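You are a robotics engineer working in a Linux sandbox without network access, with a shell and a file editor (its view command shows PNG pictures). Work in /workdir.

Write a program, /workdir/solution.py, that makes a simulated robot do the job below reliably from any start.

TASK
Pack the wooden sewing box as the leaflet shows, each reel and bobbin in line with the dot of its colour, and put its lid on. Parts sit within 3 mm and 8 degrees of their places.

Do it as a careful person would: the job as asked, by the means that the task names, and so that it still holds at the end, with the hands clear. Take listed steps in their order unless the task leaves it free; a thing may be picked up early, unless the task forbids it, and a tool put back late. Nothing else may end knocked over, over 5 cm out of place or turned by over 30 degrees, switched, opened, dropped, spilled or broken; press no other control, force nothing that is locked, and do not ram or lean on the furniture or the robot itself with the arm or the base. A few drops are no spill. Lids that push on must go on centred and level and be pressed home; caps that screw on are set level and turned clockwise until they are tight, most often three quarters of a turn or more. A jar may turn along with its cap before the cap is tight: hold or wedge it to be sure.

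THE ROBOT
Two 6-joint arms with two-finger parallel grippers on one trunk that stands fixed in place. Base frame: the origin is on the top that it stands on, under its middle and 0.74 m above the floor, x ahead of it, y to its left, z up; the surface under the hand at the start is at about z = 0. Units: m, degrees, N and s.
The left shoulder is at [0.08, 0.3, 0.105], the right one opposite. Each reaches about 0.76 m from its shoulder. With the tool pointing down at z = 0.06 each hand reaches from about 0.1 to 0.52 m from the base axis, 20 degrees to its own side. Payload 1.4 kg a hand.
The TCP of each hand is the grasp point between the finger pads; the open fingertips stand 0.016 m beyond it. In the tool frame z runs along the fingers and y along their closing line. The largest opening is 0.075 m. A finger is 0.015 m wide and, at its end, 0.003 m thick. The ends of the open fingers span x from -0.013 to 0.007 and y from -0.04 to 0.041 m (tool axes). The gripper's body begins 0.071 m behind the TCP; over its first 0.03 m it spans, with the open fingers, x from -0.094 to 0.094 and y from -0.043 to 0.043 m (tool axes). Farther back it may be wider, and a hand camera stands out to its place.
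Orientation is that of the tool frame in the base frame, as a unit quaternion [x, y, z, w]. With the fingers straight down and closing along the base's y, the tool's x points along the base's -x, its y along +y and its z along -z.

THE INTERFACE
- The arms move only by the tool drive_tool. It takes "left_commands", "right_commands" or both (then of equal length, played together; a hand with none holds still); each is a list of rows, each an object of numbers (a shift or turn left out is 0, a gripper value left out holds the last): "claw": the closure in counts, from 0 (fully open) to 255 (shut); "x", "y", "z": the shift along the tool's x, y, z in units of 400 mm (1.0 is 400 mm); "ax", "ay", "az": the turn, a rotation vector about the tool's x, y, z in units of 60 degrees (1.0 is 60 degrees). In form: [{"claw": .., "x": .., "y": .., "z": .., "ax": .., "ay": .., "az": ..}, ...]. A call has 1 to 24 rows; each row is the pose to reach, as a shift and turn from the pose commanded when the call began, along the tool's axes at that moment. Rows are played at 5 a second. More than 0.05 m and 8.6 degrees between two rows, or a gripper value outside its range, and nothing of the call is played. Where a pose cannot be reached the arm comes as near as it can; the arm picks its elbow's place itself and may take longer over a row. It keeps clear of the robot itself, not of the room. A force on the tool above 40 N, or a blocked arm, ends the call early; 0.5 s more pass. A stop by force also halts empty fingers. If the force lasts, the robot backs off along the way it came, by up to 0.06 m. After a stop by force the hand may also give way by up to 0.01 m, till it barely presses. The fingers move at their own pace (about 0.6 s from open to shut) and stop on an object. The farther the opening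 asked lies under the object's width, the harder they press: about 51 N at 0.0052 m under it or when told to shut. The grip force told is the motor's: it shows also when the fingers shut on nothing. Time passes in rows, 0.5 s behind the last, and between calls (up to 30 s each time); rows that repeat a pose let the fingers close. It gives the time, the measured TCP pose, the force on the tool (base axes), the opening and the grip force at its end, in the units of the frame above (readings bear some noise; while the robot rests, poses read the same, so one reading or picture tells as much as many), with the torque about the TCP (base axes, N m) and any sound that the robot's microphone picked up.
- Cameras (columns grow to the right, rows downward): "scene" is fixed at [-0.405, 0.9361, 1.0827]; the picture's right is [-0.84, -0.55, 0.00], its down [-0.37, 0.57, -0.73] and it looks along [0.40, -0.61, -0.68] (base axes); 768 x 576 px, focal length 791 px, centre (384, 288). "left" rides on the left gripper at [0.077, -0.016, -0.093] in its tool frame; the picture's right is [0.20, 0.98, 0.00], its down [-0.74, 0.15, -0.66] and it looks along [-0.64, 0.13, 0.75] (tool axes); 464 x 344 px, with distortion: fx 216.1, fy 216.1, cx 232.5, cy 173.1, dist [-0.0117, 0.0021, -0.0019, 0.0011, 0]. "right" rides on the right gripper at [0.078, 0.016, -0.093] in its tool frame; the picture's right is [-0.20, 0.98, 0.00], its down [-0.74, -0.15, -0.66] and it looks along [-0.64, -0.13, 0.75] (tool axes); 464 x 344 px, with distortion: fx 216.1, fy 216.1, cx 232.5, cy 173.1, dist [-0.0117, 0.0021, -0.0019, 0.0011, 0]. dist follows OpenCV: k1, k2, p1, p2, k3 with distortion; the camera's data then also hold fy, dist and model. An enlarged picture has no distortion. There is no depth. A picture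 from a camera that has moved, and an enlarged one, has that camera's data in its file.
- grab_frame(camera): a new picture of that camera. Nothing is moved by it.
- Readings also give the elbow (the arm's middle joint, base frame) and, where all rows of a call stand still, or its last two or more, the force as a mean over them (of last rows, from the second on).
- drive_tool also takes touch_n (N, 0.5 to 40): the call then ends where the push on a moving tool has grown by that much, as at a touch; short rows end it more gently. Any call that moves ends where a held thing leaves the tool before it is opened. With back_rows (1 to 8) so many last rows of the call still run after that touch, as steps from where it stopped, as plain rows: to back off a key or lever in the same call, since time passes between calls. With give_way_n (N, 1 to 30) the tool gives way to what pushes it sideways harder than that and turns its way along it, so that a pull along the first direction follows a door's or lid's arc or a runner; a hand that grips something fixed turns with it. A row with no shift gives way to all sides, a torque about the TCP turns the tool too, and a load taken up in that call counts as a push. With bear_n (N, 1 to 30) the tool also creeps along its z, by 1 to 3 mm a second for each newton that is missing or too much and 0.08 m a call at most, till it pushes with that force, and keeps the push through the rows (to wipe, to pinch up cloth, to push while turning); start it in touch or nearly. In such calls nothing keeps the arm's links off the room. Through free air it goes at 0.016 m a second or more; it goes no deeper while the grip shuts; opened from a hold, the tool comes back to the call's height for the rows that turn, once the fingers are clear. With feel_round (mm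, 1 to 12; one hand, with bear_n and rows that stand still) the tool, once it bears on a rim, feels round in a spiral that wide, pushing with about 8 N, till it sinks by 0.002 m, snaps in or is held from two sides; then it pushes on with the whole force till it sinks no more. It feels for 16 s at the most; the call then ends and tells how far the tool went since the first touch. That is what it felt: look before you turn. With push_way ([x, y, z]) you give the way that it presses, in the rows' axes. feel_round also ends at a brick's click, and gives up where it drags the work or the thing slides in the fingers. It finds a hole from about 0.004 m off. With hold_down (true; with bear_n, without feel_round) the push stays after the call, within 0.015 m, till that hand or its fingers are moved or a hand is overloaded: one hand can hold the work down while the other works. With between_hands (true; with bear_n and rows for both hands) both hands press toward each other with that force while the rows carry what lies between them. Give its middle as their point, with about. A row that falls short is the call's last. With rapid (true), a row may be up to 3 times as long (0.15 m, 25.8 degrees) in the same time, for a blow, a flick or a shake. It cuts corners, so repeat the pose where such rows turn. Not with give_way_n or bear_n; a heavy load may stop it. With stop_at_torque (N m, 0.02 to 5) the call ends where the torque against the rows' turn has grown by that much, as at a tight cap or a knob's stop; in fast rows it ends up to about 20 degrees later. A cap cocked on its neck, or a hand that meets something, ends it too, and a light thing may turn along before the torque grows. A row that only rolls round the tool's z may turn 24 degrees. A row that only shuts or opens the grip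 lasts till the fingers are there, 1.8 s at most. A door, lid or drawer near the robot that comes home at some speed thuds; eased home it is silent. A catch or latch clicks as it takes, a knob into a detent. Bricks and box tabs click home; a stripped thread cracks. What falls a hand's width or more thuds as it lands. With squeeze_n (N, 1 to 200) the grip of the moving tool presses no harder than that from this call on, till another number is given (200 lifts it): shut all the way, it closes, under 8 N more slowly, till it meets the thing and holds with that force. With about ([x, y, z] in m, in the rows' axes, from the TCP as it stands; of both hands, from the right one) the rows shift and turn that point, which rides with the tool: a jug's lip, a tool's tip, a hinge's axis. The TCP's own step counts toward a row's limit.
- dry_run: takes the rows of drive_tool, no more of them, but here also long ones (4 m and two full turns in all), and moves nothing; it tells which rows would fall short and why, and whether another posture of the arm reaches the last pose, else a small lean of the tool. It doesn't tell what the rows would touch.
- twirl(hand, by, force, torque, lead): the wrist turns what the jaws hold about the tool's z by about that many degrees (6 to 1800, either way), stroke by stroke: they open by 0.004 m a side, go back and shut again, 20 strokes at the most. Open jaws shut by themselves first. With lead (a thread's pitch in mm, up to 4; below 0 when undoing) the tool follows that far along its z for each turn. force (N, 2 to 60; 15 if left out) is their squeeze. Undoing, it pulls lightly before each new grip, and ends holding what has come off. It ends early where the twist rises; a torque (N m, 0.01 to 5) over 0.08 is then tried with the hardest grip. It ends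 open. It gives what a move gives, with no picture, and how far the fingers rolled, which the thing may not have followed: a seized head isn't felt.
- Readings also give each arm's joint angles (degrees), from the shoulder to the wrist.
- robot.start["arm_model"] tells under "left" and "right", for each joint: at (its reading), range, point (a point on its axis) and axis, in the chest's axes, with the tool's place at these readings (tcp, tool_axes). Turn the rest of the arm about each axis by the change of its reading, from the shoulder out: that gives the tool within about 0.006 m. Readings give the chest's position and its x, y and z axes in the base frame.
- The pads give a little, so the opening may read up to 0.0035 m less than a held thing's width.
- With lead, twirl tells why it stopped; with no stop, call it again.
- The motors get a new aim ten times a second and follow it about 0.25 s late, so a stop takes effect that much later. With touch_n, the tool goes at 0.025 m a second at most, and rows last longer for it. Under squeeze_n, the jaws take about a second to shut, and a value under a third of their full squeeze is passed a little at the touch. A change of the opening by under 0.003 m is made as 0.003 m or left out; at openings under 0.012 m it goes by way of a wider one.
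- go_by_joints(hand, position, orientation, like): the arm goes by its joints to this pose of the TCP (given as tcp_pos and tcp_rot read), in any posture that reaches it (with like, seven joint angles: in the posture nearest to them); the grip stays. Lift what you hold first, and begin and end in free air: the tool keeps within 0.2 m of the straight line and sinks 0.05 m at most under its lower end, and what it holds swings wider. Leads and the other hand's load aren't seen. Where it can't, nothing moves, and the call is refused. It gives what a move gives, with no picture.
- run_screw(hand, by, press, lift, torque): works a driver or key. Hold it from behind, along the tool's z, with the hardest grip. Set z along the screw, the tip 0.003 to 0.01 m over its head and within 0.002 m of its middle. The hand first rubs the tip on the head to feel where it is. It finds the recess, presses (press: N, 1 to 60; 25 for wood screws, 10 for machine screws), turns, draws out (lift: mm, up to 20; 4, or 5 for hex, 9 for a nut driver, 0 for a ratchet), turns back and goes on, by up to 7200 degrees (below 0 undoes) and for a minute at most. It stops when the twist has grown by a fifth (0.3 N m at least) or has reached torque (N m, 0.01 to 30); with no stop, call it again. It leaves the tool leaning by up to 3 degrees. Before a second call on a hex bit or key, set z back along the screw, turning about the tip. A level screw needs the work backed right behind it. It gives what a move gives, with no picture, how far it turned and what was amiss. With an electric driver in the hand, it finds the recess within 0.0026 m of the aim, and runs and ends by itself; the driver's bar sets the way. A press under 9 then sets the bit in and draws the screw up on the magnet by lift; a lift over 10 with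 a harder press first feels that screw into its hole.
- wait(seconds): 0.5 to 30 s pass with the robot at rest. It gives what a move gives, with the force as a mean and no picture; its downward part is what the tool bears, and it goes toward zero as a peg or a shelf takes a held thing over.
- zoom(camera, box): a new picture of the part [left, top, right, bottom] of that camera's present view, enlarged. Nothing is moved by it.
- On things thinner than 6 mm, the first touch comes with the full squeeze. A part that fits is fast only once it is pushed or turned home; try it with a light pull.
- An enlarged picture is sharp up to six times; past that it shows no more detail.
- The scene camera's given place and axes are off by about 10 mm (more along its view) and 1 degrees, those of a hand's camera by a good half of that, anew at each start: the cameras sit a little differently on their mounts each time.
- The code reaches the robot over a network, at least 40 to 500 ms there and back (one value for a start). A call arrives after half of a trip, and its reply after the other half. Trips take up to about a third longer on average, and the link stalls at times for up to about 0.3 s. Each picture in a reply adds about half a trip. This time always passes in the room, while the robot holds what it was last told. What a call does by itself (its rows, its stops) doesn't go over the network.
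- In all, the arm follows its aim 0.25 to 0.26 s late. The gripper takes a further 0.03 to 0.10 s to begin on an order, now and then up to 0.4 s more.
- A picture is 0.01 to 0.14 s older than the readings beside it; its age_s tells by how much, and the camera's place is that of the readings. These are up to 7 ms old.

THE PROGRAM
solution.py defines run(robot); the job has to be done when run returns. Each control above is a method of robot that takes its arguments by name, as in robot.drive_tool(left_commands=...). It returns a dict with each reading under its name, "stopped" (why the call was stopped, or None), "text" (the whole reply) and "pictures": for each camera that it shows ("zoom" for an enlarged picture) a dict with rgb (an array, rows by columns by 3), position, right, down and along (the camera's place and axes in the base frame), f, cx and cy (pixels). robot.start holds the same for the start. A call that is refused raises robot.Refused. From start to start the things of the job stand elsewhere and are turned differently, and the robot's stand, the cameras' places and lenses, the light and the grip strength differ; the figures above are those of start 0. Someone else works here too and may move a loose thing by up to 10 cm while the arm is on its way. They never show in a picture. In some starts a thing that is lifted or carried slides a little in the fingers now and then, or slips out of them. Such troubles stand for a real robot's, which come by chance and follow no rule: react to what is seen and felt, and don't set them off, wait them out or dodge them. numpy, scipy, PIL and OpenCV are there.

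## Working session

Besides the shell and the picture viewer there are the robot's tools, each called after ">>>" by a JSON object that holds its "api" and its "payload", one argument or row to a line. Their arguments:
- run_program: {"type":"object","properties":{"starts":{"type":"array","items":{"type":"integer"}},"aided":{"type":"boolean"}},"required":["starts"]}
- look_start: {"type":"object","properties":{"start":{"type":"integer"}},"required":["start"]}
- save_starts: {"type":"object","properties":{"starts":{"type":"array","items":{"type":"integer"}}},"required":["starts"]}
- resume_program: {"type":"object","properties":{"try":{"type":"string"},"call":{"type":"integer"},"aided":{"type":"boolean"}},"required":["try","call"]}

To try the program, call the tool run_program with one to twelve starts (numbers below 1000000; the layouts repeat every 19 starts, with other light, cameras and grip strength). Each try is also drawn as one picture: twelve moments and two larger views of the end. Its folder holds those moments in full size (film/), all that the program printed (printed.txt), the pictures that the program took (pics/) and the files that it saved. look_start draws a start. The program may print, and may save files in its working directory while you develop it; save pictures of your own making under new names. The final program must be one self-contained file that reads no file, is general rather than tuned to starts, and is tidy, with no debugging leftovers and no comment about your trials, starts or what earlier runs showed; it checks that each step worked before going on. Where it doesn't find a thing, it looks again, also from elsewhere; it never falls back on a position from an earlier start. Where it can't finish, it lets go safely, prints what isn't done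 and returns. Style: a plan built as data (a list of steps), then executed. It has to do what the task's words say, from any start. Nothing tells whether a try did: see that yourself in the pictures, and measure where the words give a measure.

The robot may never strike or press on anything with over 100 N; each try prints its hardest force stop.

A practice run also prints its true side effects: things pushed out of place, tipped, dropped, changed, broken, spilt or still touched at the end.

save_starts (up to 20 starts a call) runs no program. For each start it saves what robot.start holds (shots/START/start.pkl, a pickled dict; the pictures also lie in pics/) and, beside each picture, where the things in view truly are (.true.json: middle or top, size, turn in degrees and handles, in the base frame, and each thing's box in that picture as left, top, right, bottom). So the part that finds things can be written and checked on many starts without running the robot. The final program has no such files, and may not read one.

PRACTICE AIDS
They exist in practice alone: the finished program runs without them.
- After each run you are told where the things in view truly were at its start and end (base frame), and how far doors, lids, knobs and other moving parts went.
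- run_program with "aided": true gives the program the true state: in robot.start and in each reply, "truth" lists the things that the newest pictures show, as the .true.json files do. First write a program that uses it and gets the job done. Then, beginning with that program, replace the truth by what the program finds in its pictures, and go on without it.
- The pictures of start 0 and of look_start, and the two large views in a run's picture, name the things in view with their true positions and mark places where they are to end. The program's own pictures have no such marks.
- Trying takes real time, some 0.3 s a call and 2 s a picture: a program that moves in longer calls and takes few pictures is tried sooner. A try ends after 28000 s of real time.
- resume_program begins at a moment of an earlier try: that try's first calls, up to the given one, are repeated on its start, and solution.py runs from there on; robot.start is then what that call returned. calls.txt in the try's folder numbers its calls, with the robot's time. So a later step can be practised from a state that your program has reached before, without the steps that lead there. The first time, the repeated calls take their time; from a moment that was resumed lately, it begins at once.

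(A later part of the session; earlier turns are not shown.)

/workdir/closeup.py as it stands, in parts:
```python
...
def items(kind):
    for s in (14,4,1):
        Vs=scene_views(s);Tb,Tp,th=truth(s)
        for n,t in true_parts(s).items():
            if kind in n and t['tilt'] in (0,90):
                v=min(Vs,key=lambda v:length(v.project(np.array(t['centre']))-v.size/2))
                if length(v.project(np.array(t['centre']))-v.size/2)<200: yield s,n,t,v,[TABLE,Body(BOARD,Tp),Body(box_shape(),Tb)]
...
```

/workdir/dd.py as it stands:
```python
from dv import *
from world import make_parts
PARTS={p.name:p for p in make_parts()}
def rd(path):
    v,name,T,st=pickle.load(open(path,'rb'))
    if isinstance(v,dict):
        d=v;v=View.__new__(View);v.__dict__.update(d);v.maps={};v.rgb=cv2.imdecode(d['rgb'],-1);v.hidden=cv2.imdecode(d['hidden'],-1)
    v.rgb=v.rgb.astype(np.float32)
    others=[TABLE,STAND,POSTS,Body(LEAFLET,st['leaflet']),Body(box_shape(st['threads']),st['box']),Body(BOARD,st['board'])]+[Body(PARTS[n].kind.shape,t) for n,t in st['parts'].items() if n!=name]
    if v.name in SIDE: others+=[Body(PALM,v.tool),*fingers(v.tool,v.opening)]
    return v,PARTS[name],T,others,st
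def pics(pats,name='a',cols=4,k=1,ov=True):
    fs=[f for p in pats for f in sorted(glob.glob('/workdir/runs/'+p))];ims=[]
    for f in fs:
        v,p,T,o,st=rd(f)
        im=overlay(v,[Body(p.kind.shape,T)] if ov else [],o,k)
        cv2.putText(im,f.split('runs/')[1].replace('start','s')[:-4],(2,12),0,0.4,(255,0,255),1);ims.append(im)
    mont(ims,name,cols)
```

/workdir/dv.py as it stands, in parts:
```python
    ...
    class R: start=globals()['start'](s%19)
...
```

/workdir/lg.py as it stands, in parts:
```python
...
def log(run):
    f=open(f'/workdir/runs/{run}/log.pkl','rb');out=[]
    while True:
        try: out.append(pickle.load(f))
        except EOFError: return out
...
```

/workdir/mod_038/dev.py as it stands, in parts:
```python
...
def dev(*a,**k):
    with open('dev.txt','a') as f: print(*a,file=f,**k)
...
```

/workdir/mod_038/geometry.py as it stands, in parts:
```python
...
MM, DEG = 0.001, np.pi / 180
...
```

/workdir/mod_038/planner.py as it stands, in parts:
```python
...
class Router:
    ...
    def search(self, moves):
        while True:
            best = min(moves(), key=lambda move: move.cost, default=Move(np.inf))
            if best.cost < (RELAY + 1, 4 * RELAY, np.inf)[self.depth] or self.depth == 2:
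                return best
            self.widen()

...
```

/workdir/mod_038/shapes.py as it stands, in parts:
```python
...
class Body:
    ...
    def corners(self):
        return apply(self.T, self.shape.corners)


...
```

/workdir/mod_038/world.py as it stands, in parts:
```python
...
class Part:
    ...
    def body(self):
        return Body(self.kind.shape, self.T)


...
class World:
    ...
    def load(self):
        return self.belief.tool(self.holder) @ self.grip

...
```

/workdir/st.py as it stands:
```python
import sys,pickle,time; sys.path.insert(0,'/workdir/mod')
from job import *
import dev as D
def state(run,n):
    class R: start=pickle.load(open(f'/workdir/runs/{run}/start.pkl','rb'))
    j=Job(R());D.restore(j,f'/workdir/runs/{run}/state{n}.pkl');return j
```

View /workdir/v/a.png

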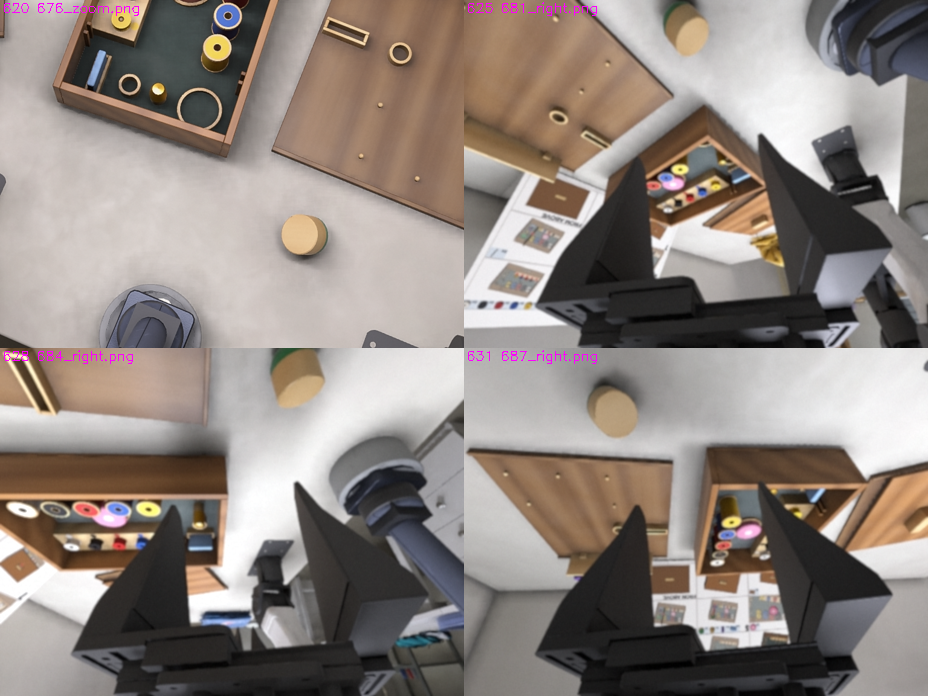

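```bash
cd /workdir && sed -n '1,/^class Edges/p' mod/vision.py | head -110; sed -n '/^class Patch/,/^class Sighting/p' mod/vision.py; sed -n 1,9p mod/planner.py
```

```text
from shapes import *

# ---------------------------------------------------------------- pictures

# What a paint may look like in any light: ramps of hue (degrees), saturation and brightness (1 is a well lit table).
ANY = (-1, -1, 9, 9)
LOOKS = dict(red=((340, 350, 369, 377), (0.12, 0.3, 9, 9), ANY), pink=((275, 300, 348, 358), (0.06, 0.16, 0.52, 0.62), (0.2, 0.3, 9, 9)),
             yellow=((37, 42, 64, 75), (0.3, 0.55, 9, 9), ANY), brass=((24, 31, 50, 58), (0.56, 0.72, 9, 9), (0.1, 0.2, 9, 9)),
             gold=((30, 37, 58, 66), (0.25, 0.5, 9, 9), ANY), blue=((210, 219, 235, 247), (0.13, 0.4, 9, 9), (0.08, 0.15, 9, 9)),
             chalk=((185, 203, 224, 234), (0.1, 0.2, 0.42, 0.55), (0.3, 0.4, 9, 9)), green=((100, 120, 150, 163), (0.15, 0.33, 9, 9), ANY),
             purple=((245, 257, 290, 305), (0.2, 0.38, 9, 9), ANY), beech=((20, 28, 44, 54), (0.12, 0.25, 0.62, 0.74), (0.15, 0.3, 9, 9)),
             black=(None, (-1, -1, 0.2, 0.4), (-1, -1, 0.36, 0.52)), white=(None, (-1, -1, 0.16, 0.28), (0.25, 0.4, 9, 9)),
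             bore=(None, ANY, (-1, -1, 0.48, 0.72)), lid=((8, 17, 42, 50), (0.12, 0.25, 9, 9), ANY))

ALIKE = dict(white=('table', 'paper', 'foot'), black=('grip', 'felt', 'plate'))


def ramp(x, limits):
    a, b, c, d = limits
    return np.clip(np.minimum((x - a) / (b - a + 1e-6), (d - x) / (d - c + 1e-6)), 0, 1)


def camera_pose(picture):
    return pose(Rotation.from_matrix(np.c_[picture['right'], picture['down'], picture['along']]), picture['position'])


def white_balance(rgb):
    """Channel gains that make the light, nearly grey parts of a picture grey."""
    pixels, gain = rgb[::4, ::4].reshape(-1, 3).astype(float), np.ones(3)
    pixels = pixels[(pixels.max(1) < 250) & (pixels.min(1) > 90)]
    for limit in (0.25, 0.12, 0.08):
        grey = pixels[np.ptp(pixels * gain, axis=1) < limit * (pixels * gain).max(1)]
        if len(grey) > 50:
            gain = np.median(grey, 0).mean() / np.median(grey, 0)
    return gain


def balanced(rgb, gain):
    """A picture with its channel gains applied; a burnt-out channel counts as being as bright as the brightest."""
    image = rgb * gain
    return (image + np.clip((rgb - 240.0) / 12, 0, 1) * (image.max(2, keepdims=True) - image)).astype(np.float32)


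def sample(image, uv):
    flat = np.asarray(uv, np.float32).reshape(-1, 2)
    grid = np.vstack([flat, np.zeros((256 - len(flat) % 256, 2), np.float32)]).reshape(-1, 256, 2)
    out = cv2.remap(image, grid, None, cv2.INTER_LINEAR, borderMode=cv2.BORDER_REPLICATE)
    return out.reshape(-1, *image.shape[2:])[:len(flat)].reshape(*np.shape(uv)[:-1], *image.shape[2:])


class View:
    """A pinhole picture; T is the camera's pose (x right, y down, z along)."""

    def __init__(self, name, picture, gain):
        self.name = name
        rgb, self.f, self.c = picture['rgb'], picture['f'], np.array([picture['cx'], picture['cy']]) - 0.5
        if 'dist' in picture:
            rgb = cv2.undistort(rgb, np.array([[self.f, 0, self.c[0]], [0, picture['fy'], self.c[1]], [0, 0, 1]]), np.array(picture['dist']))
        self.rgb = cv2.GaussianBlur(balanced(rgb, gain), (0, 0), 0.6)
        self.T, self.size = camera_pose(picture), np.array(rgb.shape[1::-1])
        self.hidden, self.maps = np.zeros(rgb.shape[:2], np.uint8), {}

    @property
    def eye(self):
        return self.T[:3, 3]

    def hsv(self):
        bright = max(np.percentile(self.rgb[::6, ::6].max(2), 90), 150)
        return cv2.split(cv2.cvtColor(self.rgb / np.float32(bright), cv2.COLOR_RGB2HSV))

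    def likeness(self, paint):
        """How much each pixel looks like a paint, from 0 to 1."""
        if paint not in self.maps:
            (hue, saturation, value), (hues, saturations, values) = self.hsv, LOOKS[paint]
            self.maps[paint] = ramp(saturation, saturations) * ramp(value, values)
            if hues:
                self.maps[paint] *= ramp(np.where(hue < hues[0], hue + 360, hue), hues)
        return self.maps[paint]

    def project(self, points):
        Q = (points - self.eye) @ self.T[:3, :3]
        return Q[..., :2] / np.maximum(Q[..., 2:], MM) * self.f + self.c

    def rays(self, uv):
        return unit(np.concatenate([(uv - self.c) / self.f, np.ones((*uv.shape[:-1], 1))], -1)) @ self.T[:3, :3].T

    def pixels_per_metre(self, point):
        return self.f / max((point - self.eye) @ self.T[:3, Z], 0.02)

    def shows(self, uv, rim=3):
        u = np.clip(np.round(uv), 0, self.size - 1).astype(int)
        return ((uv > rim) & (uv < self.size - 1 - rim)).all(-1) & (self.hidden[u[..., 1], u[..., 0]] == 0)

    def hide(self, balls):
        for ball in balls[(balls[:, :3] - self.eye) @ self.T[:3, Z] > balls[:, 3]]:
            centre = np.clip(self.project(ball[:3]), -2e4, 2e4).astype(int).tolist()
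            cv2.circle(self.hidden, centre, int(ball[3] * self.pixels_per_metre(ball[:3])), 1, -1)

    def covered(self, bodies, grow):
        """The pixels that some bodies cover, grown by so many pixels."""
        mask, k = np.zeros_like(self.hidden), np.ones((2 * int(abs(grow)) + 1,) * 2)
        for hull in (apply(body.T, hull) for body in bodies for hull in body.shape.hulls):
            cv2.fillConvexPoly(mask, cv2.convexHull(np.clip(self.project(hull), -2e4, 2e4).astype(np.int32)), 1)
        return (cv2.dilate if grow > 0 else cv2.erode)(mask, k) > 0

    def rectified(self, image, area, height, step):
        """An image as seen from above, for things at one height; rows run along x, columns along y."""
        x, y = np.meshgrid(np.arange(*area[0], step), np.arange(*area[1], step), indexing='ij')
        points = np.dstack([x, y, np.full(x.shape, height)])
class Patch:
    """Points on a body, with the paints that they should show, and points round it that should not show its colour.
    seen is the share of the body that nothing hides."""

    def __init__(self, view, body, others, colour):
        n, reach = 27, 1.3 * body.shape.radius * view.pixels_per_metre(body.centre)
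        uv = view.project(body.centre) + np.dstack(np.meshgrid(*[np.linspace(-reach, reach, n)] * 2)).reshape(-1, 2)
        rays, far = view.rays(uv), length(body.centre - view.eye)
        depth, who, paint, _ = cast(view.eye, rays, [body])
        behind, _, backdrop, _ = cast(view.eye, rays, others)
        on, shown = who == 0, view.shows(uv, 1)
        near = cv2.dilate(on.reshape(n, n).astype(np.uint8), cv2.getStructuringElement(cv2.MORPH_ELLIPSE, (5, 5))).ravel() > 0
        inside = on & shown & (depth < behind + 4 * MM)
        alike = np.isin(backdrop, [PAINTS.index(p) for p in (colour, *ALIKE.get(colour, ()))])
        around = near & ~on & shown & (behind > far - body.shape.radius) & ~alike
        self.view, self.body, self.seen = view, body, inside.sum() / max(on.sum(), 1)
        points, telling = view.eye + rays * np.where(on, depth, far)[:, None], np.where(alike & (paint == PAINTS.index(colour)), 0.03, 1.0)
        groups = [(PAINTS[p], inside & (paint == p)) for p in np.unique(paint[inside]) if PAINTS[p] in LOOKS]
        weights = np.array([np.sqrt(telling[group].sum()) * (1.6 if name == 'bore' else 1) for name, group in groups])
        self.groups = [(name, points[group], w / max(weights.sum(), 6)) for (name, group), w in zip(groups, weights)]
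        if around.any():
            self.groups.append((colour, points[around], -0.8 * around.sum() / (near & ~on).sum()))

    def score(self, twists, stage=None):
        M, total = twist(twists, self.body.centre), np.zeros(len(twists))
        for paint, P, weight in self.groups:
            total += weight * sample(self.view.likeness(paint), self.view.project(apply(M, P[::1 + len(P) // 60]))).mean(1)
        return total

    def search(self, cov, stages=4):
        d = best_twist(self.score, cov, [cov * 0.16 * 0.38 ** k for k in range(stages - 1)], 60 * stages, 25 * stages)
        return twist(d, self.body.centre) @ self.body.T, self.score(d[None])[0]


class Sighting:
from arm import *

# ---------------------------------------------------------------- room to move

TILTS = np.arange(-138, 139, 6) * DEG
PINCH = np.array([-1.5, 0, 11]) * MM
GAP, LET_GO, RELAY = 2.5 * MM, 1.5 * MM, 4.0
```

```bash
cd /workdir && export OMP_NUM_THREADS=1 && cat sm.py; python sm.py runs/036_start* runs/039_start* 2>&1 | grep -i "cushion" | cut -c1-200 | head -50
```

```text
"""sm.py run...: one line per part"""
import sys,re
for run in sys.argv[1:]:
    print(run);cur=None;rows=[]
    for l in open(f'/workdir/runs/{run}/dev.txt'):
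        m=re.match(r'([a-z][a-z ]+) (\d+) (\d+) (\d+)$',l)
        if m: cur=dict(n=m[1],call=m[2],t=int(m[3]),s='');rows.append(cur);continue
        if not cur: continue
        if 'BLOCKED' in l: cur['s']+='b'
        elif 'SLID' in l: cur['s']+='S'
        elif l.startswith('TROUBLE'): cur['s']+='['+' '.join(l.split()[2:-1])[:28]+']'
        elif l.startswith('  stop'): cur['s']+='>relay'
        elif 'found' in l: cur['s']+='H'
        elif 'no way' in l: cur['s']+='w'
        elif 'TEXT' in l: cur['s']+='T'
        elif l.startswith('END'): print('  ',l.strip()[-40:])
    print('  '+'; '.join(f"{r['n'].replace(' bobbin','B').replace(' reel','R')}@{r['call']} "+re.sub(r'b{4,}',lambda m:f'b{len(m[0])}',r['s']) for r in rows))
```

```bash
cd /workdir && python sm.py $(cd runs; ls -d 039_start*) | sed 's/@[0-9]* ;/;/g; s/white/w/g;s/black/k/g;s/red/r/g;s/blue/b/g;s/yellow/y/g;s/>relay/>/g' | grep -v END
```

```text
039_start2014
  rR@47 bbb; yR; bR; kR@172 >; kR; wR@235 >; wR; wB; yB; bB@360 wwww; rB@410 b; kB; tape measure; chalk@514 bb; pincushion; thimble; needle tube@627 [right arm was stopped: stopp]; needle tube@642 H; needle tube; needle tube; needle tube@697 >; needle tube; divider; lid@844 [left arm was stopped: stoppe]; lid@862 H
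039_start2018
  rR; bR; wR; yR@150 >; yR; kR; yB@235 S; bB; rB; kB; wB@355 [grip fits the w bobbin]; wB@359 [left arm did not get there]; wB@396 [grip fits the w bobbin]; wB@399 H[grip fits the w bobbin]; wB@439 H; tape measure; chalk@565 bb; pincushion; thimble@644 >; thimble; needle tube; divider@738 b; lid@853 S
039_start2021
  yR@49 [y reel is not seen wher]; bR; kR; rR; wR; yR@177 H; rB; bB; yB; wB@318 S; kB; tape measure; thimble; pincushion@445 b; chalk@484 >; chalk; needle tube@540 b; divider; lid@670 
039_start2022
  rR@47 b; bR@86 [b reel is not seen where ]; wR; bR; kR; yR@186 >; yR; bB@254 S; rB; wB; yB; kB@386 [fingers missed the k bob]; kB@400 H; tape measure; chalk@474 b; pincushion; thimble@545 [grip fits the thimble]; thimble@549 H[grip fits the thimble]; thimble@557 H>; thimble@583 >; thimble; needle tube@637 b; divider@672 >; divider; lid@788 
039_start2023
  rR; bR@76 [b reel is not seen where ]; kR; yR; wR@147 >; wR; bR@205 H; rB; wB; yB; bB; kB@376 >; kB@398 Sb; tape measure; chalk; pincushion; thimble; needle tube@570 S; divider; lid@686 
039_start2024
  rR; bR; wR; yR@142 b14[y reel does not go in]; yR@289 >; yR; kR@333 >; kR; bB; rB; kB@459 >; kB; yB@520 >; yB; wB@575 w[w bobbin is not seen whe]; wB@591 Hb; tape measure; pincushion@668 >; pincushion; chalk@719 [fingers missed the chalk]; thimble; chalk@765 H[fingers missed the chalk]; chalk@797 H[fingers missed the chalk]; chalk@820 H[fingers missed the chalk]; chalk@847 H>; chalk; needle tube@910 bb; divider; lid@1050 
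039_start2025
  rR; bR; wR; kR; yR@184 [y reel is not seen wher]; yR@195 H; rB; wB@271 S; bB@301 [left arm fell short]; yB; bB@337 ww; kB@377 [k bobbin is not seen whe]; kB@388 H>; kB; tape measure; chalk@478 bb; pincushion@520 bb; thimble; needle tube; divider; lid@731 
039_start2026
   d on', 'check the lid'] 1213 2132.8 2199
  yR; rR; bR; kR; wR; wB@207 b; yB; bB; rB@328 b; kB@363 [k bobbin is not seen whe]; kB@376 H; tape measure; thimble; chalk; pincushion@515 >; pincushion@536 >; pincushion@557 >; pincushion@578 >; pincushion@599 [left arm was stopped: stoppe]; pincushion@619 [pincushion is not to be seen]; pincushion@705 [pincushion is not to be seen]; pincushion@791 [pincushion is not to be seen]; pincushion@873 [pincushion is not to be seen]; pincushion@961 [pincushion is not to be seen]; pincushion@1041 [pincushion is not to be seen]; pincushion@1123 [pincushion is not to be seen]; pincushion@1211 [pincushion could not be pack]
039_start2028
  kR; bR; yR; wR; rR@187 >; rR; bB; rB; wB; yB; kB@371 [k bobbin is not seen whe]; kB@383 H; tape measure; chalk; pincushion; thimble; needle tube; divider@588 >; divider; lid@714 
039_start2030
  rR@47 b; bR; wR; kR@148 [k reel is not seen where]; yR@157 w>; yR; kR@218 >; kR@241 b; wB@281 b; rB; kB; yB; bB; tape measure; chalk; thimble; pincushion; needle tube@577 b; divider@617 bb; lid@733 [left arm was stopped: stoppe]; lid@747 H
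039_start2031
  yR; kR; bR; wR@153 >; wR; rR@210 >; rR; bB; yB; wB; kB; rB; tape measure; chalk@456 b; pincushion@498 b6; thimble@570 >; thimble; needle tube; divider@665 b; lid@786 S
039_start2032
  rR; yR; kR; bR; wR@193 >; wR; rB; kB; yB@323 b; bB@364 w; wB@405 >; wB; tape measure; chalk; pincushion@530 bb; thimble; needle tube; divider; lid@739 
```

```bash
cd /workdir && cat > seg.sh <<'E'
#!/bin/bash
# seg.sh RUN "start regex" NLINES
awk -v p="$2" '$0~p{f=1} f' runs/$1/dev.txt | grep -v DRY | cut -c1-${4:-170} | head -$3
E
chmod +x seg.sh; ./seg.sh 039_start2014 "^needle tube 627" 48 | grep -v "^  in \|hover\|  down\|  grip"; echo ------; ./seg.sh 039_start2018 "^white bobbin 355" 40
```

```text
needle tube 627 1094 1399
    0.80/0.81 0.80/0.81 seen 1.00 study [-0.6  0.3  0.9] tilt 0.4 TRUE [-1.2  1.1 -0.3] t0
  take right cost 0.3 room 69.3 above 0.3
TROUBLE the right arm was stopped: stopped in row 3 (right hand): the held thing left the tool; the commanded pose is now the measured one 638
  landmark 0.88
needle tube 642 1121 1422
  hunt needle tube [ 370.5 -194.9   14.3] 0.88
  closer 0.98/0.94 seen 1.00
  found needle tube [ 370.6 -194.9   14. ] [-1. -0.  0.]
    0.95/0.96 0.95/0.94 seen 1.00 study [-0.  -0.4 -0.2] tilt 89.8 TRUE [-1.   1.1  0.2] t90
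  take right cost 4.8 room 29.8 above -0.1
    0.91/1.00 0.91/1.00 seen 0.97 load [-0.1  0.1  0.9] [-0.3 -0.   0.4] TRUE [-0.4  2.1  0.6] t90
  put cost 3.3 room 9.1 True [338.9  30.7   8.6]
    box 0.82    0.93/0.94 0.93/0.94 seen 0.97 load [ 0.2  0.2 -0.2] [-0.1  0.6  0.1] TRUE [-0.5  0.5 -0.4] t0
    box 0.00    box 0.00!TROUBLE the box is not seen where it was 668
  landmark 0.88
needle tube 673 1180 1481
  put cost 5.3 room 7.6 True [338.8  30.7   8.6]
    box 0.80    0.95/0.92 0.95/0.92 seen 0.97 load [ 0.3  0.2 -0.2] [-0.1  0.5  0.2] TRUE [-1.   0.4 -0.3] t1
    box 0.00    box 0.00!TROUBLE the box is not seen where it was 680
  landmark 0.88
needle tube 685 1202 1506
  put cost 5.9 room 12.1 True [338.8  30.6   8.6]
    box 0.90    0.96/0.90 0.96/0.90 seen 0.97 load [ 0.3  0.2 -0.2] [-0.2  0.6  0.3] TRUE [-0.2  0.3 -1. ] t1
    box 0.00    box 0.00!TROUBLE the box is not seen where it was 692
  landmark 0.88
needle tube 697 1223 1530
  put cost 6.0 room 39.5 False [210.  60.   0.]
    0.96/0.86 0.96/0.92 seen 0.97 load [ 0.3  0.1 -0.2] [-0.   0.1  0. ] TRUE [-0.9 -2.1 -2.1] t1
  stop 4.686254851353357
needle tube 706 1241 1546
    0.87/0.85 0.87/0.86 seen 1.00 study [-1.6  2.1  0.9] tilt 0.2 TRUE [ 0.1  0.6 -0.9] t0
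  take left cost 0.3 room 22.7 above 0.9
    0.90/0.80 0.90/0.81 seen 0.93 load [ 0.4 -0.   0.2] [-0.1  0.3  0. ] TRUE [ 0.8  0.  -1.9] t1
  put cost 0.2 room 7.8 True [338.9  30.6   8.6]
    box 0.83    0.96/0.88 0.96/0.85 seen 0.94 load [ 0.2  0.2 -0. ] [-0.4  0.2 -0.3] TRUE [ 0.5  0.1 -0.3] t1
    box 0.87    0.79/0.69 0.80/0.73 seen 0.94 load [ 0.1  0.1 -0. ] [-0.2  0.1  0. ] TRUE [-0.7  0.  -0.2] t0
------
white bobbin 355 547 819
TROUBLE no grip fits the white bobbin 355
  landmark 0.81
white bobbin 359 556 826
  hunt white bobbin [718.  -57.4  12.8] 0.51
  closer 0.96/0.05 seen 1.00
  hunt white bobbin [557.2 -12.2   6. ] 0.60
  closer 0.93/0.19 seen 0.54
  hunt white bobbin [ 747.8 -161.6    6. ] 0.56
  closer 0.94/0.06 seen 1.00
  hunt white bobbin [543.6  -9.6  10.6] 0.53
  closer 0.90/0.23 seen 0.99
  LAG [-0.3  3.1  2.4 -2.5 -0.6 -0.1] [-12.6   2.9   6.3]
TROUBLE the left arm did not get there 392
  landmark 0.80
white bobbin 396 625 908
TROUBLE no grip fits the white bobbin 396
  landmark 0.81
white bobbin 399 627 910
  hunt white bobbin [861.3 200.9  10.5] 0.56
  hunt white bobbin [752.7 -15.3   5.4] 0.54
  closer 0.99/0.22 seen 1.00
  hunt white bobbin [736.2 -12.7   7.5] 0.50
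  closer 0.98/0.09 seen 1.00
  hunt white bobbin [753.4 -15.3   5.3] 0.59
  closer 0.98/0.20 seen 1.00
  hunt white bobbin [913.9  -1.2   5.6] 0.56
  hunt white bobbin [721.8 -42.9   8.6] 0.63
  closer 0.97/0.17 seen 1.00
  hunt white bobbin [755.3 -14.7   4.9] 0.60
  closer 0.75/0.51 seen 0.77
  found white bobbin [738.8 -17.7   0.3] [-0.3 -0.5  0.8]
TROUBLE no grip fits the white bobbin 438
  landmark 0.80
white bobbin 439 713 1014
  hunt white bobbin [ 746.7 -155.6    9.7] 0.61
  closer 0.96/0.03 seen 0.98
  hunt white bobbin [728.7 -70.5   7.6] 0.53
  closer 0.95/0.05 seen 1.00
  hunt white bobbin [ 746.4 -165.4   10.4] 0.58
```

```bash
cd /workdir && export OMP_NUM_THREADS=1 && ./seg.sh 039_start2018 "^white bobbin 439" 40 | sed -n 6,22p; grep -n "white bobbin" runs/039_start2018/dev.txt | head -8; sed -n '/unseen/,/^[a-z]* reel/p' runs/039_start2018/dev.txt | head -20; python -c "
from dd import *
pics(['039_start2014/d066*nobox*','039_start2014/d069*nobox*'],cols=2)"
```

```text
  hunt white bobbin [ 746.4 -165.4   10.4] 0.58
  closer 0.96/0.10 seen 1.00
  hunt white bobbin [ 735.6 -141.3    5.7] 0.56
  closer 0.98/0.12 seen 1.00
  hunt white bobbin [741.6 -73.8   5.4] 0.55
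  closer 0.90/0.14 seen 1.00
  hunt white bobbin [753.7  -9.6   4.9] 0.52
  closer 0.95/0.19 seen 1.00
  hunt white bobbin [839.6  -1.1   5.7] 0.49
  hunt white bobbin [ 292.8 -413.3    5.9] 0.51
  closer 0.99/0.04 seen 1.00
  hunt white bobbin [257.8 -12.8  11.9] 0.70
  closer 0.68/0.94 seen 1.00
  found white bobbin [257.6 -12.7  12.7] [0. 0. 1.]
    0.74/0.69 0.74/0.71 seen 1.00 study [ 0.2 -0.2 -0.8] tilt 0.4 TRUE [-0.4 -0.1  0.1] t0
  take left cost 2.0 room 10.8 above 0.1
  down [ 0.4  0.6 -0.3] [-0.2 -0.1 -0.1  0.2  0.2 -0.1]
22:  seen white bobbin 0.62
176:white bobbin 355 547 819
177:TROUBLE no grip fits the white bobbin 355
179:white bobbin 359 556 826
180:  hunt white bobbin [718.  -57.4  12.8] 0.51
182:  hunt white bobbin [557.2 -12.2   6. ] 0.60
184:  hunt white bobbin [ 747.8 -161.6    6. ] 0.56
186:  hunt white bobbin [543.6  -9.6  10.6] 0.53
unseen divider
  hunt divider [487.3 -65.1  30.2] 0.60
  closer 0.78/0.86 seen 0.94
  found divider [486.7 -64.7  30.4] [-0.  0.  1.]
unseen thimble
  hunt thimble [ 504.7 -207.6    8.7] 0.55
  closer 0.85/0.91 seen 1.00
  found thimble [ 504.1 -207.4    9.1] [-1. -0. -0.]
red reel 53 106 243
```

View /workdir/v/a.png

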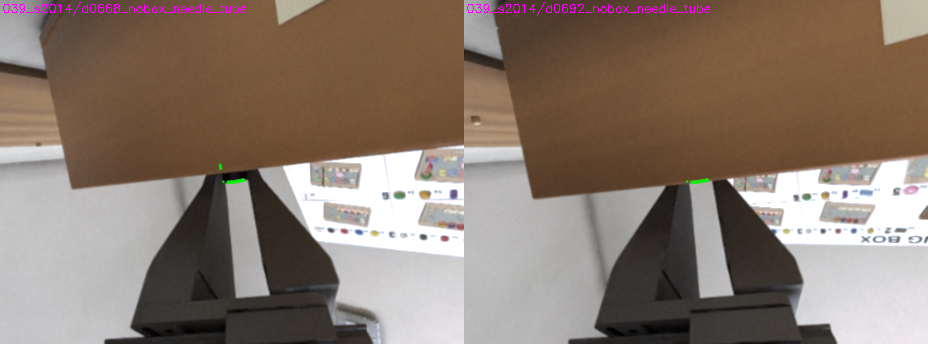

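```bash
cd /workdir && export OMP_NUM_THREADS=1 && cat lg.py | head -20; grep -h "^  seen" runs/03[69]_start*/dev.txt | awk '{q=$NF; n=$2" "$3; if(q=="True")q=0; if(q<0.67)print n,q}' | sort | tr '\n' ';'; cat > t2.py <<'E'
from st import *
import lg
j=state('039_start2018',355)
print(j.parts['white bobbin'].body.centre/MM, j.props['leaflet'].corners.round(3)*1000)
f=open('runs/039_start2018/log.pkl','rb')
while 1:
    try: n,a,o=pickle.load(f)
    except EOFError: break
    if 386<=n<=394: print(n,o['left_tcp_pos'],o['left_joint angles'],o['left_contact_force'],o['right_tcp_pos'])
E
python t2.py
```

```text
import sys,pickle;sys.path.insert(0,'/workdir/mod')
from belief import *
np.set_printoptions(precision=1,suppress=True,linewidth=200)
def log(run):
    f=open(f'/workdir/runs/{run}/log.pkl','rb');out=[]
    while True:
        try: out.append(pickle.load(f))
        except EOFError: return out
def chain(run):
    st=pickle.load(open(f'/workdir/runs/{run}/start.pkl','rb'));A={h:read_pose(st,h) for h in SIDE};t=0
    for n,a,o in log(run):
        for h in SIDE:
            if h+'_commands' in a:
                r=a[h+'_commands'][-1];A[h]=A[h]@twist(np.array([r[k] for k in('x','y','z','ax','ay','az')])*np.repeat([.4,60*DEG],3),np.zeros(3))
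                yield n,h,a,o,A[h],read_pose(o,h)
if __name__=='__main__':
    for n,h,a,o,A,M in chain(sys.argv[1]):
        d=untwist(M@inv(A),A[:3,3])
        print(n,h[0],len(a[h+'_commands']),f"{o['time']:.1f}",M[:3,3]/MM,'q',np.array(o[h+'_joint angles']).round(),'d',d[:3]/MM,d[3:]/DEG)
divider 0.64 0.64;divider 0.65 0.65;divider 0.66 0.66;divider True 0;needle tube 0;needle tube 0;thimble 0.64 0.64;thimble 0.65 0.65;thimble True 0;thimble True 0;white bobbin 0;white bobbin 0;white bobbin 0.62;white reel 0.66;white reel 0.66;yellow bobbin 0.65;yellow reel 0.61;[570.3 -18.1   5.5] [[536. -13.   1.]
 [534. -13.   2.]
 [534. 407.   1.]
 [532. 407.   2.]
 [694. -12. 253.]
 [692. -12. 254.]
 [691. 408. 253.]
 [689. 408. 254.]]
387 [0.099, 0.4493, 0.141] [-75.2, -35.3, 0.0, 125.1, 69.9, 90.0, -0.3] [-0.3, 0.8, 0.4] [0.1535, -0.2991, 0.1998]
389 [0.3106, 0.2646, 0.1756] [10.2, -18.5, 0.0, 109.8, 62.1, 88.7, -17.6] [-1.1, 0.7, -1.3] [0.1533, -0.3002, 0.1992]
390 [0.6195, 0.1759, 0.1515] [9.9, 37.1, 0.0, 59.4, 37.4, 76.5, -17.5] [-12.6, 2.9, 6.3] [0.1533, -0.3002, 0.1992]
391 [0.615, 0.178, 0.1519] [9.8, 36.9, 0.0, 59.0, 39.0, 76.5, -17.3] [-2.6, -0.4, 0.7] [0.1533, -0.3002, 0.1992]
392 [0.615, 0.1775, 0.1717] [9.7, 38.3, 0.0, 52.1, 44.7, 76.2, -17.3] [-4.3, 0.3, -2.0] [0.1533, -0.3002, 0.1992]
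394 [0.3337, 0.4857, 0.2265] [-32.3, 0.2, 0.0, 82.6, 69.4, 90.4, -12.3] [-2.6, -1.0, -3.3] [0.1533, -0.3003, 0.1992]
```

```bash
cd /workdir && ./seg.sh 039_start2024 "^yellow reel 142" 44 150 | grep -v hover; echo ....; ./seg.sh 039_start2024 "^chalk 719" 8;  ./seg.sh 039_start2024 "^chalk 765" 50 | grep -v "hunt\|closer\|landmark"
```

```text
yellow reel 142 222 326
    0.95/0.80 0.96/0.79 seen 1.00 study [ 0.2 -0.5  0.8] tilt 0.5 TRUE [ 0.3  1.4 -1.1] t0
  take right cost 2.3 room 18.2 above 1.1
  down [-0.6  1.  -0.3] [-0.  -0.1 -0.3  0.2  0.1  0.1]
  grip 29.0 30.0 [-1.5  0.9  3. ]
    0.98/0.74 0.98/0.75 seen 1.00 load [-1.3 -0.6 -0.4] [-0.4  0.2 -0.1] TRUE [ 1.8  1.3 -1.3] t0
  put cost 2.8 room 3.1 True [277.  179.8   8.6]
    box 0.87    0.78/0.78 0.79/0.78 seen 1.00 load [-0.1  0.1 -0.2] [ 0.4 -0.5  0.1] TRUE [ 0.4 -0.6 -1.4] t1
    box 0.84    0.63/0.80 0.64/0.81 seen 1.00 load [-0.1  0.1 -0.2] [ 0.4 -0.5  0.1] TRUE [-0.1  0.1 -1. ] t1
  in 21.1 lag -2.4 [ 1.9 -0.1  0.1] 18.7 [ 0.3  0.7 -0.2]
  in 12.1 lag -1.2 [ 1.4 -0.8  0.1] 10.9 [0.3 1.5 0.3]
  in 3.0 lag 5.8 [ 1.2 -1.3 -0. ] 8.8 [0.3 4.5 4. ]
  in 0.5 lag 8.5 [ 1.5 -1.8 -0.1] 9.0 [0.6 1.9 6.2]
  pressed 5 [-3.3  0.2  2.3] [ 0.8 -1.5  8.8]
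  after 9.3
    box 0.79    0.52/0.80 0.52/0.81 seen 1.00 load [-0.2  0.1 -0.2] [ 0.4 -0.6  0.1] TRUE [-0.2  0.1 -0.8] t0
  BLOCKED [ 0.7 -0.   0. ] rest 20.9 felt [ 4.7 -3.   0.1] 16.8
  in 21.1 lag 8.2 [-0.6 -0.7  0. ] 29.3 [-0.2  2.1  3.1]
    box 0.82    0.69/0.80 0.69/0.81 seen 1.00 load [-0.2  0.1 -0.2] [ 0.4 -0.6  0.1] TRUE [-0.3 -0.1 -0.7] t1
  BLOCKED [-2.7  1.   0.1] rest 0.0 felt [-0.6 -0.7  0. ] -3.2
  in 21.1 lag 7.2 [-0.3  0.2 -0.2] 28.3 [-0.2 -3.9  0.8]
    box 0.80    0.69/0.82 0.68/0.81 seen 1.00 load [-0.2  0.2 -0.3] [ 0.4 -1.   0. ] TRUE [-0.4 -0.3 -1. ] t1
  BLOCKED [-2.6  1.9 -0.3] rest -0.3 felt [-0.3  0.2 -0.2] -2.2
  in 21.1 lag 0.6 [ 1.8 -1.2 -0.1] 21.7 [0.1 0.7 0.2]
  in 12.1 lag 0.6 [ 2.1 -1.7 -0. ] 12.7 [0.  2.3 0.2]
  in 3.0 lag 7.1 [ 2.1 -2.1  0. ] 10.1 [-0.3  3.6  4.4]
  in 0.5 lag 9.3 [ 1.8 -1.7 -0.1] 9.8 [-1.4 -0.9  6.2]
  pressed 5 [-2.4  0.1  2.8] [0.9 1.2 8. ]
  after 9.8
    box 0.77    0.53/0.80 0.53/0.81 seen 1.00 load [-0.1  0.2 -0.4] [ 0.4 -1.2  0.1] TRUE [ 0.  -0.  -0.5] t1
  BLOCKED [ 0.9 -0.1 -0.1] rest 19.2 felt [ 3.3 -1.8 -0. ] 16.3
  in 21.1 lag 3.2 [ 1.  -1.1 -0.1] 24.3 [-1.3 -1.6 -0.5]
  in 18.6 lag -0.1 [ 1.7 -0.4  0. ] 18.4 [ 0.3 -2.  -0.6]
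  in 9.6 lag 1.1 [ 1.2 -1.6  0.3] 10.7 [-0.9 -2.7  0.2]
  in 3.0 lag 7.0 [ 1.3 -1.7  0.3] 10.0 [-1.5 -0.1  4.9]
  pressed 5 [-2.8  0.2  2.5] [0.8 1.2 9.9]
....
chalk 719 1102 1472
    0.90/0.79 0.90/0.86 seen 0.99 study [ 1.  -0.9 -1.4] tilt 0.6 TRUE [0.6 2.1 2.2] t0
  take left cost 5.0 room 18.7 above -2.1
  down [ 0.8  0.8 -1.3] [-0.1 -0.2 -0.3  0.1 -0.1 -0.2]
  grip 15.5 8.0 [-0.1 -0.  -1.8]
TROUBLE the fingers missed the chalk 728
  landmark 0.89
thimble 733 1128 1493
chalk 765 1174 1538
  found chalk [377.1  27.5  25.4] [-0. -0.  1.]
    0.93/0.89 0.94/0.83 seen 0.97 study [-1.4 -0.9 -1.4] tilt 0.6 TRUE [2.1 2.3 2. ] t0
  take left cost 7.5 room 37.2 above -1.9
    0.97/0.89 0.96/0.89 seen 0.88 study [ 0.1  0.5 -1.2] tilt 0.6 TRUE [2.  2.  1.3] t0
  take left cost 6.9 room 38.7 above -1.2
  down [ 1.1  0.8 -0.1] [-0.1 -0.2 -0.1  0.1 -0.1 -0.1]
  grip 15.5 8.0 [ 0.2 -0.5  1.7]
TROUBLE the fingers missed the chalk 792
chalk 797 1229 1580
  found chalk [377.3  27.7  25.3] [-0. -0.  1.]
    0.78/0.83 0.83/0.84 seen 0.90 study [-0.6  0.9 -0.6] tilt 1.1 TRUE [1.2 0.2 1.3] t0
  take right cost 6.6 room 46.7 above -1.2
  down [-0.9  0.  -4.2] [ 0.  -0.1 -0.1  0.2  0.1 -0. ]
  grip 15.5 8.0 [ 0.2 -0.8 -0.4]
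TROUBLE the fingers missed the chalk 814
chalk 820 1263 1608
  found chalk [377.   27.7  25.3] [-0. -0.  1.]
    0.96/0.89 0.95/0.86 seen 0.97 study [-0.9 -1.2 -1.5] tilt 0.8 TRUE [1.9 2.2 2.3] t0
  take left cost 8.1 room 19.2 above -2.2
  down [ 0.   1.  -3.8] [-0.2 -0.2 -0.1  0.2 -0.1 -0.2]
  grip 15.8 8.0 [ 0.7  0.3 -0.6]
TROUBLE the fingers missed the chalk 842
chalk 847 1308 1645
  found chalk [377.4  27.7  25.3] [-0. -0.  1.]
    0.93/0.65 0.97/0.75 seen 0.83 study [ 1.9 -0.1  0.8] tilt 5.1 TRUE [ 0.5  1.4 -0. ] t0
  take left cost 7.9 room 27.7 above -0.0
  down [1.1 0.  0.3] [-0.1 -0.  -0.2  0.2 -0.   0. ]
  grip 39.0 40.0 [-0.5  0.6  1.1]
    0.75/0.58 0.73/0.67 seen 0.99 load [ 0.6 -0.4 -1.3] [-0.1  1.6 -0.4] TRUE [ 1.3  1.1 -1.3] t0
  put cost 6.7 room 65.0 False [150.   0.   0.]
    0.93/0.78 0.94/0.78 seen 0.99 load [-0. -0.  0.] [-0.1  0.2  0. ] TRUE [ 1.   0.2 -1.5] t4
  stop 5.1483455048810765
chalk 880 1359 1693
    0.99/0.85 0.99/0.85 seen 1.00 study [ 0.3  3.7 -1.7] tilt 0.3 TRUE [1.7 0.1 1.8] t0
  take left cost 2.7 room 52.5 above -1.7
  down [1.  0.3 0.5] [-0.2 -0.2 -0.2  0.2 -0.1 -0.2]
  grip 7.3 8.0 [-0.2 -0.3  1.4]
    0.85/0.85 0.85/0.86 seen 0.72 load [-0.4  0.3 -0.1] [ 0.   0.4 -0.6] TRUE [1.6 0.6 1.4] t0
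```

```bash
cd /workdir && ./seg.sh 039_start2022 "^black bobbin 386" 12 150; ./seg.sh 039_start2022 "^thimble 545" 16 150; grep "seen thimble" runs/039_start2022/dev.txt; ./seg.sh 039_start2031 "^pincushion 498" 44 150 | grep -v "hover\|^  in"
```

```text
black bobbin 386 636 838
    0.48/0.81 0.51/0.81 seen 1.00 study [ 0.1 -0.1  0.6] tilt 0.4 TRUE [ 1.6 -0.7 -0.1] t0
  take left cost 2.9 room 16.0 above 0.3
  down [ 1.1 -1.4  5.9] [-0.  -0.1  0.4 -0.  -0.1 -0.2]
TROUBLE the fingers missed the black bobbin 395
  landmark 0.88
black bobbin 400 667 864
  hunt black bobbin [ 427.3 -136.8   11.5] 0.85
  closer 0.88/0.92 seen 1.00
  found black bobbin [ 427.3 -136.8   11.4] [0. 0. 1.]
    0.73/0.77 0.73/0.76 seen 1.00 study [-1.6 -1.7  0.4] tilt 0.3 TRUE [1.4 1.6 0.2] t0
  take left cost 4.8 room 4.5 above 0.0
thimble 545 895 1136
TROUBLE no grip fits the thimble 545
  landmark 0.87
thimble 549 904 1143
  hunt thimble [493.9  80.7   9.3] 0.68
  closer 0.77/0.93 seen 1.00
  found thimble [494.3  80.6   8.3] [-1. -0. -0.]
TROUBLE no grip fits the thimble 554
  landmark 0.88
thimble 557 917 1155
  hunt thimble [493.8  80.8   9.6] 0.66
  closer 0.77/0.93 seen 1.00
  found thimble [494.1  80.7   8.9] [-1. -0.  0.]
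    0.91/0.91 0.91/0.91 seen 1.00 study [-1.  -0.6  0.8] tilt 89.9 TRUE [ 0.9  1.  -1.6] t90
  take left cost 22.2 room 3.1 above 0.5
  down [1.6 0.3 0.1] [-0.  -0.2 -0.2  0.3 -0.   0. ]
  seen thimble 0.64
pincushion 498 800 1139
    0.92/0.75 0.92/0.73 seen 1.00 study [ 0.6 -2.   0.2] tilt 0.2 TRUE [0.1 2.4 0.1] t0
  take left cost 2.9 room 51.8 above -0.4
  down [-0.1 -1.   0.8] [-0.  -0.4 -0.3  0.1 -0.1 -0.1]
  grip 38.6 40.0 [0.1 1.3 0.9]
    0.92/0.92 0.92/0.91 seen 1.00 load [-3.2  0.4 -1.6] [-0.  -0.5  0. ] TRUE [-0.1  4.2 -3.6] t0
  put cost 2.9 room 1.7 True [365.1  41.7   8.6]
    box 0.87    0.91/0.88 0.91/0.88 seen 1.00 load [ 0.2 -0.  -0.1] [ 0.1  0.1 -0. ] TRUE [-1.6  1.5 -0.8] t0
    box 0.76    0.91/0.78 0.91/0.77 seen 1.00 load [ 0.5 -0.2 -0.5] [ 0.2  0.1 -0.1] TRUE [-1.3  0.7 -0.3] t0
    box 0.71    0.92/0.70 0.92/0.72 seen 1.00 load [ 0.2 -0.1 -0.4] [ 0.1 -0.2 -0.1] TRUE [-1.8  0.7 -1. ] t0
  BLOCKED [-1.1  0.7  0. ] rest -0.5 felt [-0.7  0.6  0. ] -0.0
    box 0.72    0.93/0.68 0.93/0.67 seen 1.00 load [ 0.1 -0.1 -0.2] [ 0.  -0.2 -0. ] TRUE [-1.6  0.9 -0.7] t0
  BLOCKED [ 2.2  0.4 -0.2] rest 0.8 felt [ 2.5  0.7 -0. ] 0.0
    box 0.68    0.92/0.72 0.92/0.74 seen 1.00 load [ 0.2 -0.1 -0.3] [ 0.2 -0.1 -0.1] TRUE [-2.3  1.1 -0.9] t0
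  BLOCKED [-0.5  0.7  0. ] rest -0.4 felt [ 0.4  0.5 -0. ] -0.3
    box 0.70    0.92/0.71 0.92/0.74 seen 1.00 load [ 0.1 -0.  -0.2] [ 0.  0. -0.] TRUE [-1.7  1.3 -0.9] t0
  BLOCKED [ 0.8 -0.8 -0. ] rest -0.4 felt [ 0.2 -0.2 -0.1] -0.3
    box 0.68    0.91/0.72 0.91/0.72 seen 1.00 load [ 0.1 -0.  -0.2] [ 0.1  0.1 -0. ] TRUE [-2.2  0.8 -0.9] t0
  BLOCKED [ 0.3 -1.5  0. ] rest -0.4 felt [ 0.1 -1.1  0.1] -0.2
    box 0.69    0.92/0.70 0.92/0.71 seen 1.00 load [ 0.1 -0.1 -0.3] [ 0.1  0.1 -0.1] TRUE [-1.7  1.4 -0.9] t0
  BLOCKED [-1.1 -0.8  0.1] rest -0.4 felt [-1.  -0.4  0.2] -0.2
```

```bash
cd /workdir && export OMP_NUM_THREADS=1 && cat > t3.py <<'E'
from dd import *
import re,os,collections
res=collections.defaultdict(list)
for run in sorted(glob.glob('runs/03[69]_start*')):
    fs=sorted(glob.glob(run+'/d*_load_*.pkl'))
    ls=[l for l in open(run+'/dev.txt') if ' load' in l]
    assert len(fs)==len(ls),(run,len(fs),len(ls))
    last={}
    for f,l in zip(fs,ls):
        m=re.search(r'TRUE \[(.*?)\]',l)
        if m and 'box 0' in l: last[f.split('load_')[1]]=f,np.array(m[1].split(),float)
    for k,(f,e) in last.items():
        v=pickle.load(open(f,'rb'))[0];R=v['tool'][:3,:3]
        res[k[:-4].split('_')[-1]].append(np.r_[e@R,e@v['T'][:3,:3]])
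        if 'cush' in k: print(run[-4:],v['name'],e@R,'cam',e@v['T'][:3,:3],R[2]*10)
for k,a in res.items(): print(k,len(a),np.median(a,0),np.std(a,0))
E
python t3.py; python -c "
from dd import *
pics(['039_start2031/d050*pincushion*','039_start2031/d051[0-6]*pincushion*'],cols=2,k=1)"
```

```text
2015 left [ 2.1  0.1 -0.3] cam [ 0.5 -1.3 -1.5] [-4.  -0.  -9.1]
2016 left [ 0.7 -0.   0.2] cam [ 0.1 -0.6 -0.3] [-4.  -0.  -9.2]
2017 left [ 1.3 -0.3 -0.1] cam [-0.  -0.9 -0.9] [-5.8  0.2 -8.1]
2019 left [ 1.5 -1.1 -0. ] cam [-0.7 -1.2 -1.2] [-4.9  0.  -8.7]
2020 left [1.  0.9 0.7] cam [ 1.1 -1.1  0. ] [-5.9 -0.1 -8.1]
2027 left [ 1.6  0.1 -1.2] cam [ 0.4 -0.4 -1.9] [-5.8 -0.  -8.1]
2029 left [0.9 0.9 0.4] cam [ 1.1 -0.8 -0.2] [-3.9 -0.1 -9.2]
2014 left [ 1.3 -0.1  0. ] cam [ 0.2 -1.  -0.9] [-5.9  0.1 -8. ]
2018 left [-0.2 -0.6  0.5] cam [-0.6 -0.3  0.4] [ 2.   0.  -9.8]
2021 right [ 1.4 -0.2  0. ] cam [-0.5 -1.  -0.9] [-3.9  0.  -9.2]
2022 left [ 0.7 -0.4 -0.1] cam [-0.2 -0.5 -0.6] [-5.9 -0.  -8.1]
2023 left [ 1.9 -0.2 -0. ] cam [ 0.2 -1.4 -1.3] [-5.9  0.1 -8.1]
2024 left [ 0.9 -0.5  0.3] cam [-0.3 -0.9 -0.4] [ 2.   0.  -9.8]
2025 left [ 1.8 -0.2 -0.5] cam [ 0.3 -1.1 -1.6] [-5.9  0.1 -8. ]
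2028 left [ 1.8 -0.4 -1.3] cam [ 0.1 -0.5 -2.2] [-5.9  0.  -8.1]
2030 left [ 1.  -0.7  0.9] cam [-0.5 -1.5 -0.1] [-5.   0.  -8.7]
2031 left [ 2.2 -0.8 -0.3] cam [-0.3 -1.6 -1.7] [-5.1  0.  -8.6]
2032 left [ 1.8 -0.3 -0.2] cam [ 0.1 -1.3 -1.4] [-5.9 -0.1 -8.1]
reel 95 [ 0.1 -0.   0.6  0.  -0.4  0.4] [0.5 0.5 0.4 0.5 0.4 0.6]
bobbin 95 [ 0.3  0.   0.1  0.1 -0.2 -0.1] [0.6 0.5 0.6 0.5 0.4 0.8]
measure 19 [-0.1  0.1  0.4  0.1 -0.2  0.3] [0.4 0.5 0.3 0.5 0.3 0.4]
thimble 19 [-0.2 -0.1  0.6  0.  -0.3  0.7] [0.7 0.6 0.3 0.5 0.6 0.6]
chalk 19 [ 1.2 -0.2 -1.1 -0.1 -0.  -1.6] [0.5 0.7 0.7 0.8 0.5 0.8]
pincushion 18 [ 1.4 -0.2 -0.   0.1 -1.  -0.9] [0.6 0.5 0.5 0.5 0.4 0.7]
tube 18 [-0.5 -0.   0.8 -0.  -0.1  1. ] [0.5 0.8 0.3 0.7 0.4 0.5]
divider 1 [ 1.1 -0.1  0.1 -0.3 -0.9 -0.6] [0. 0. 0. 0. 0. 0.]
```

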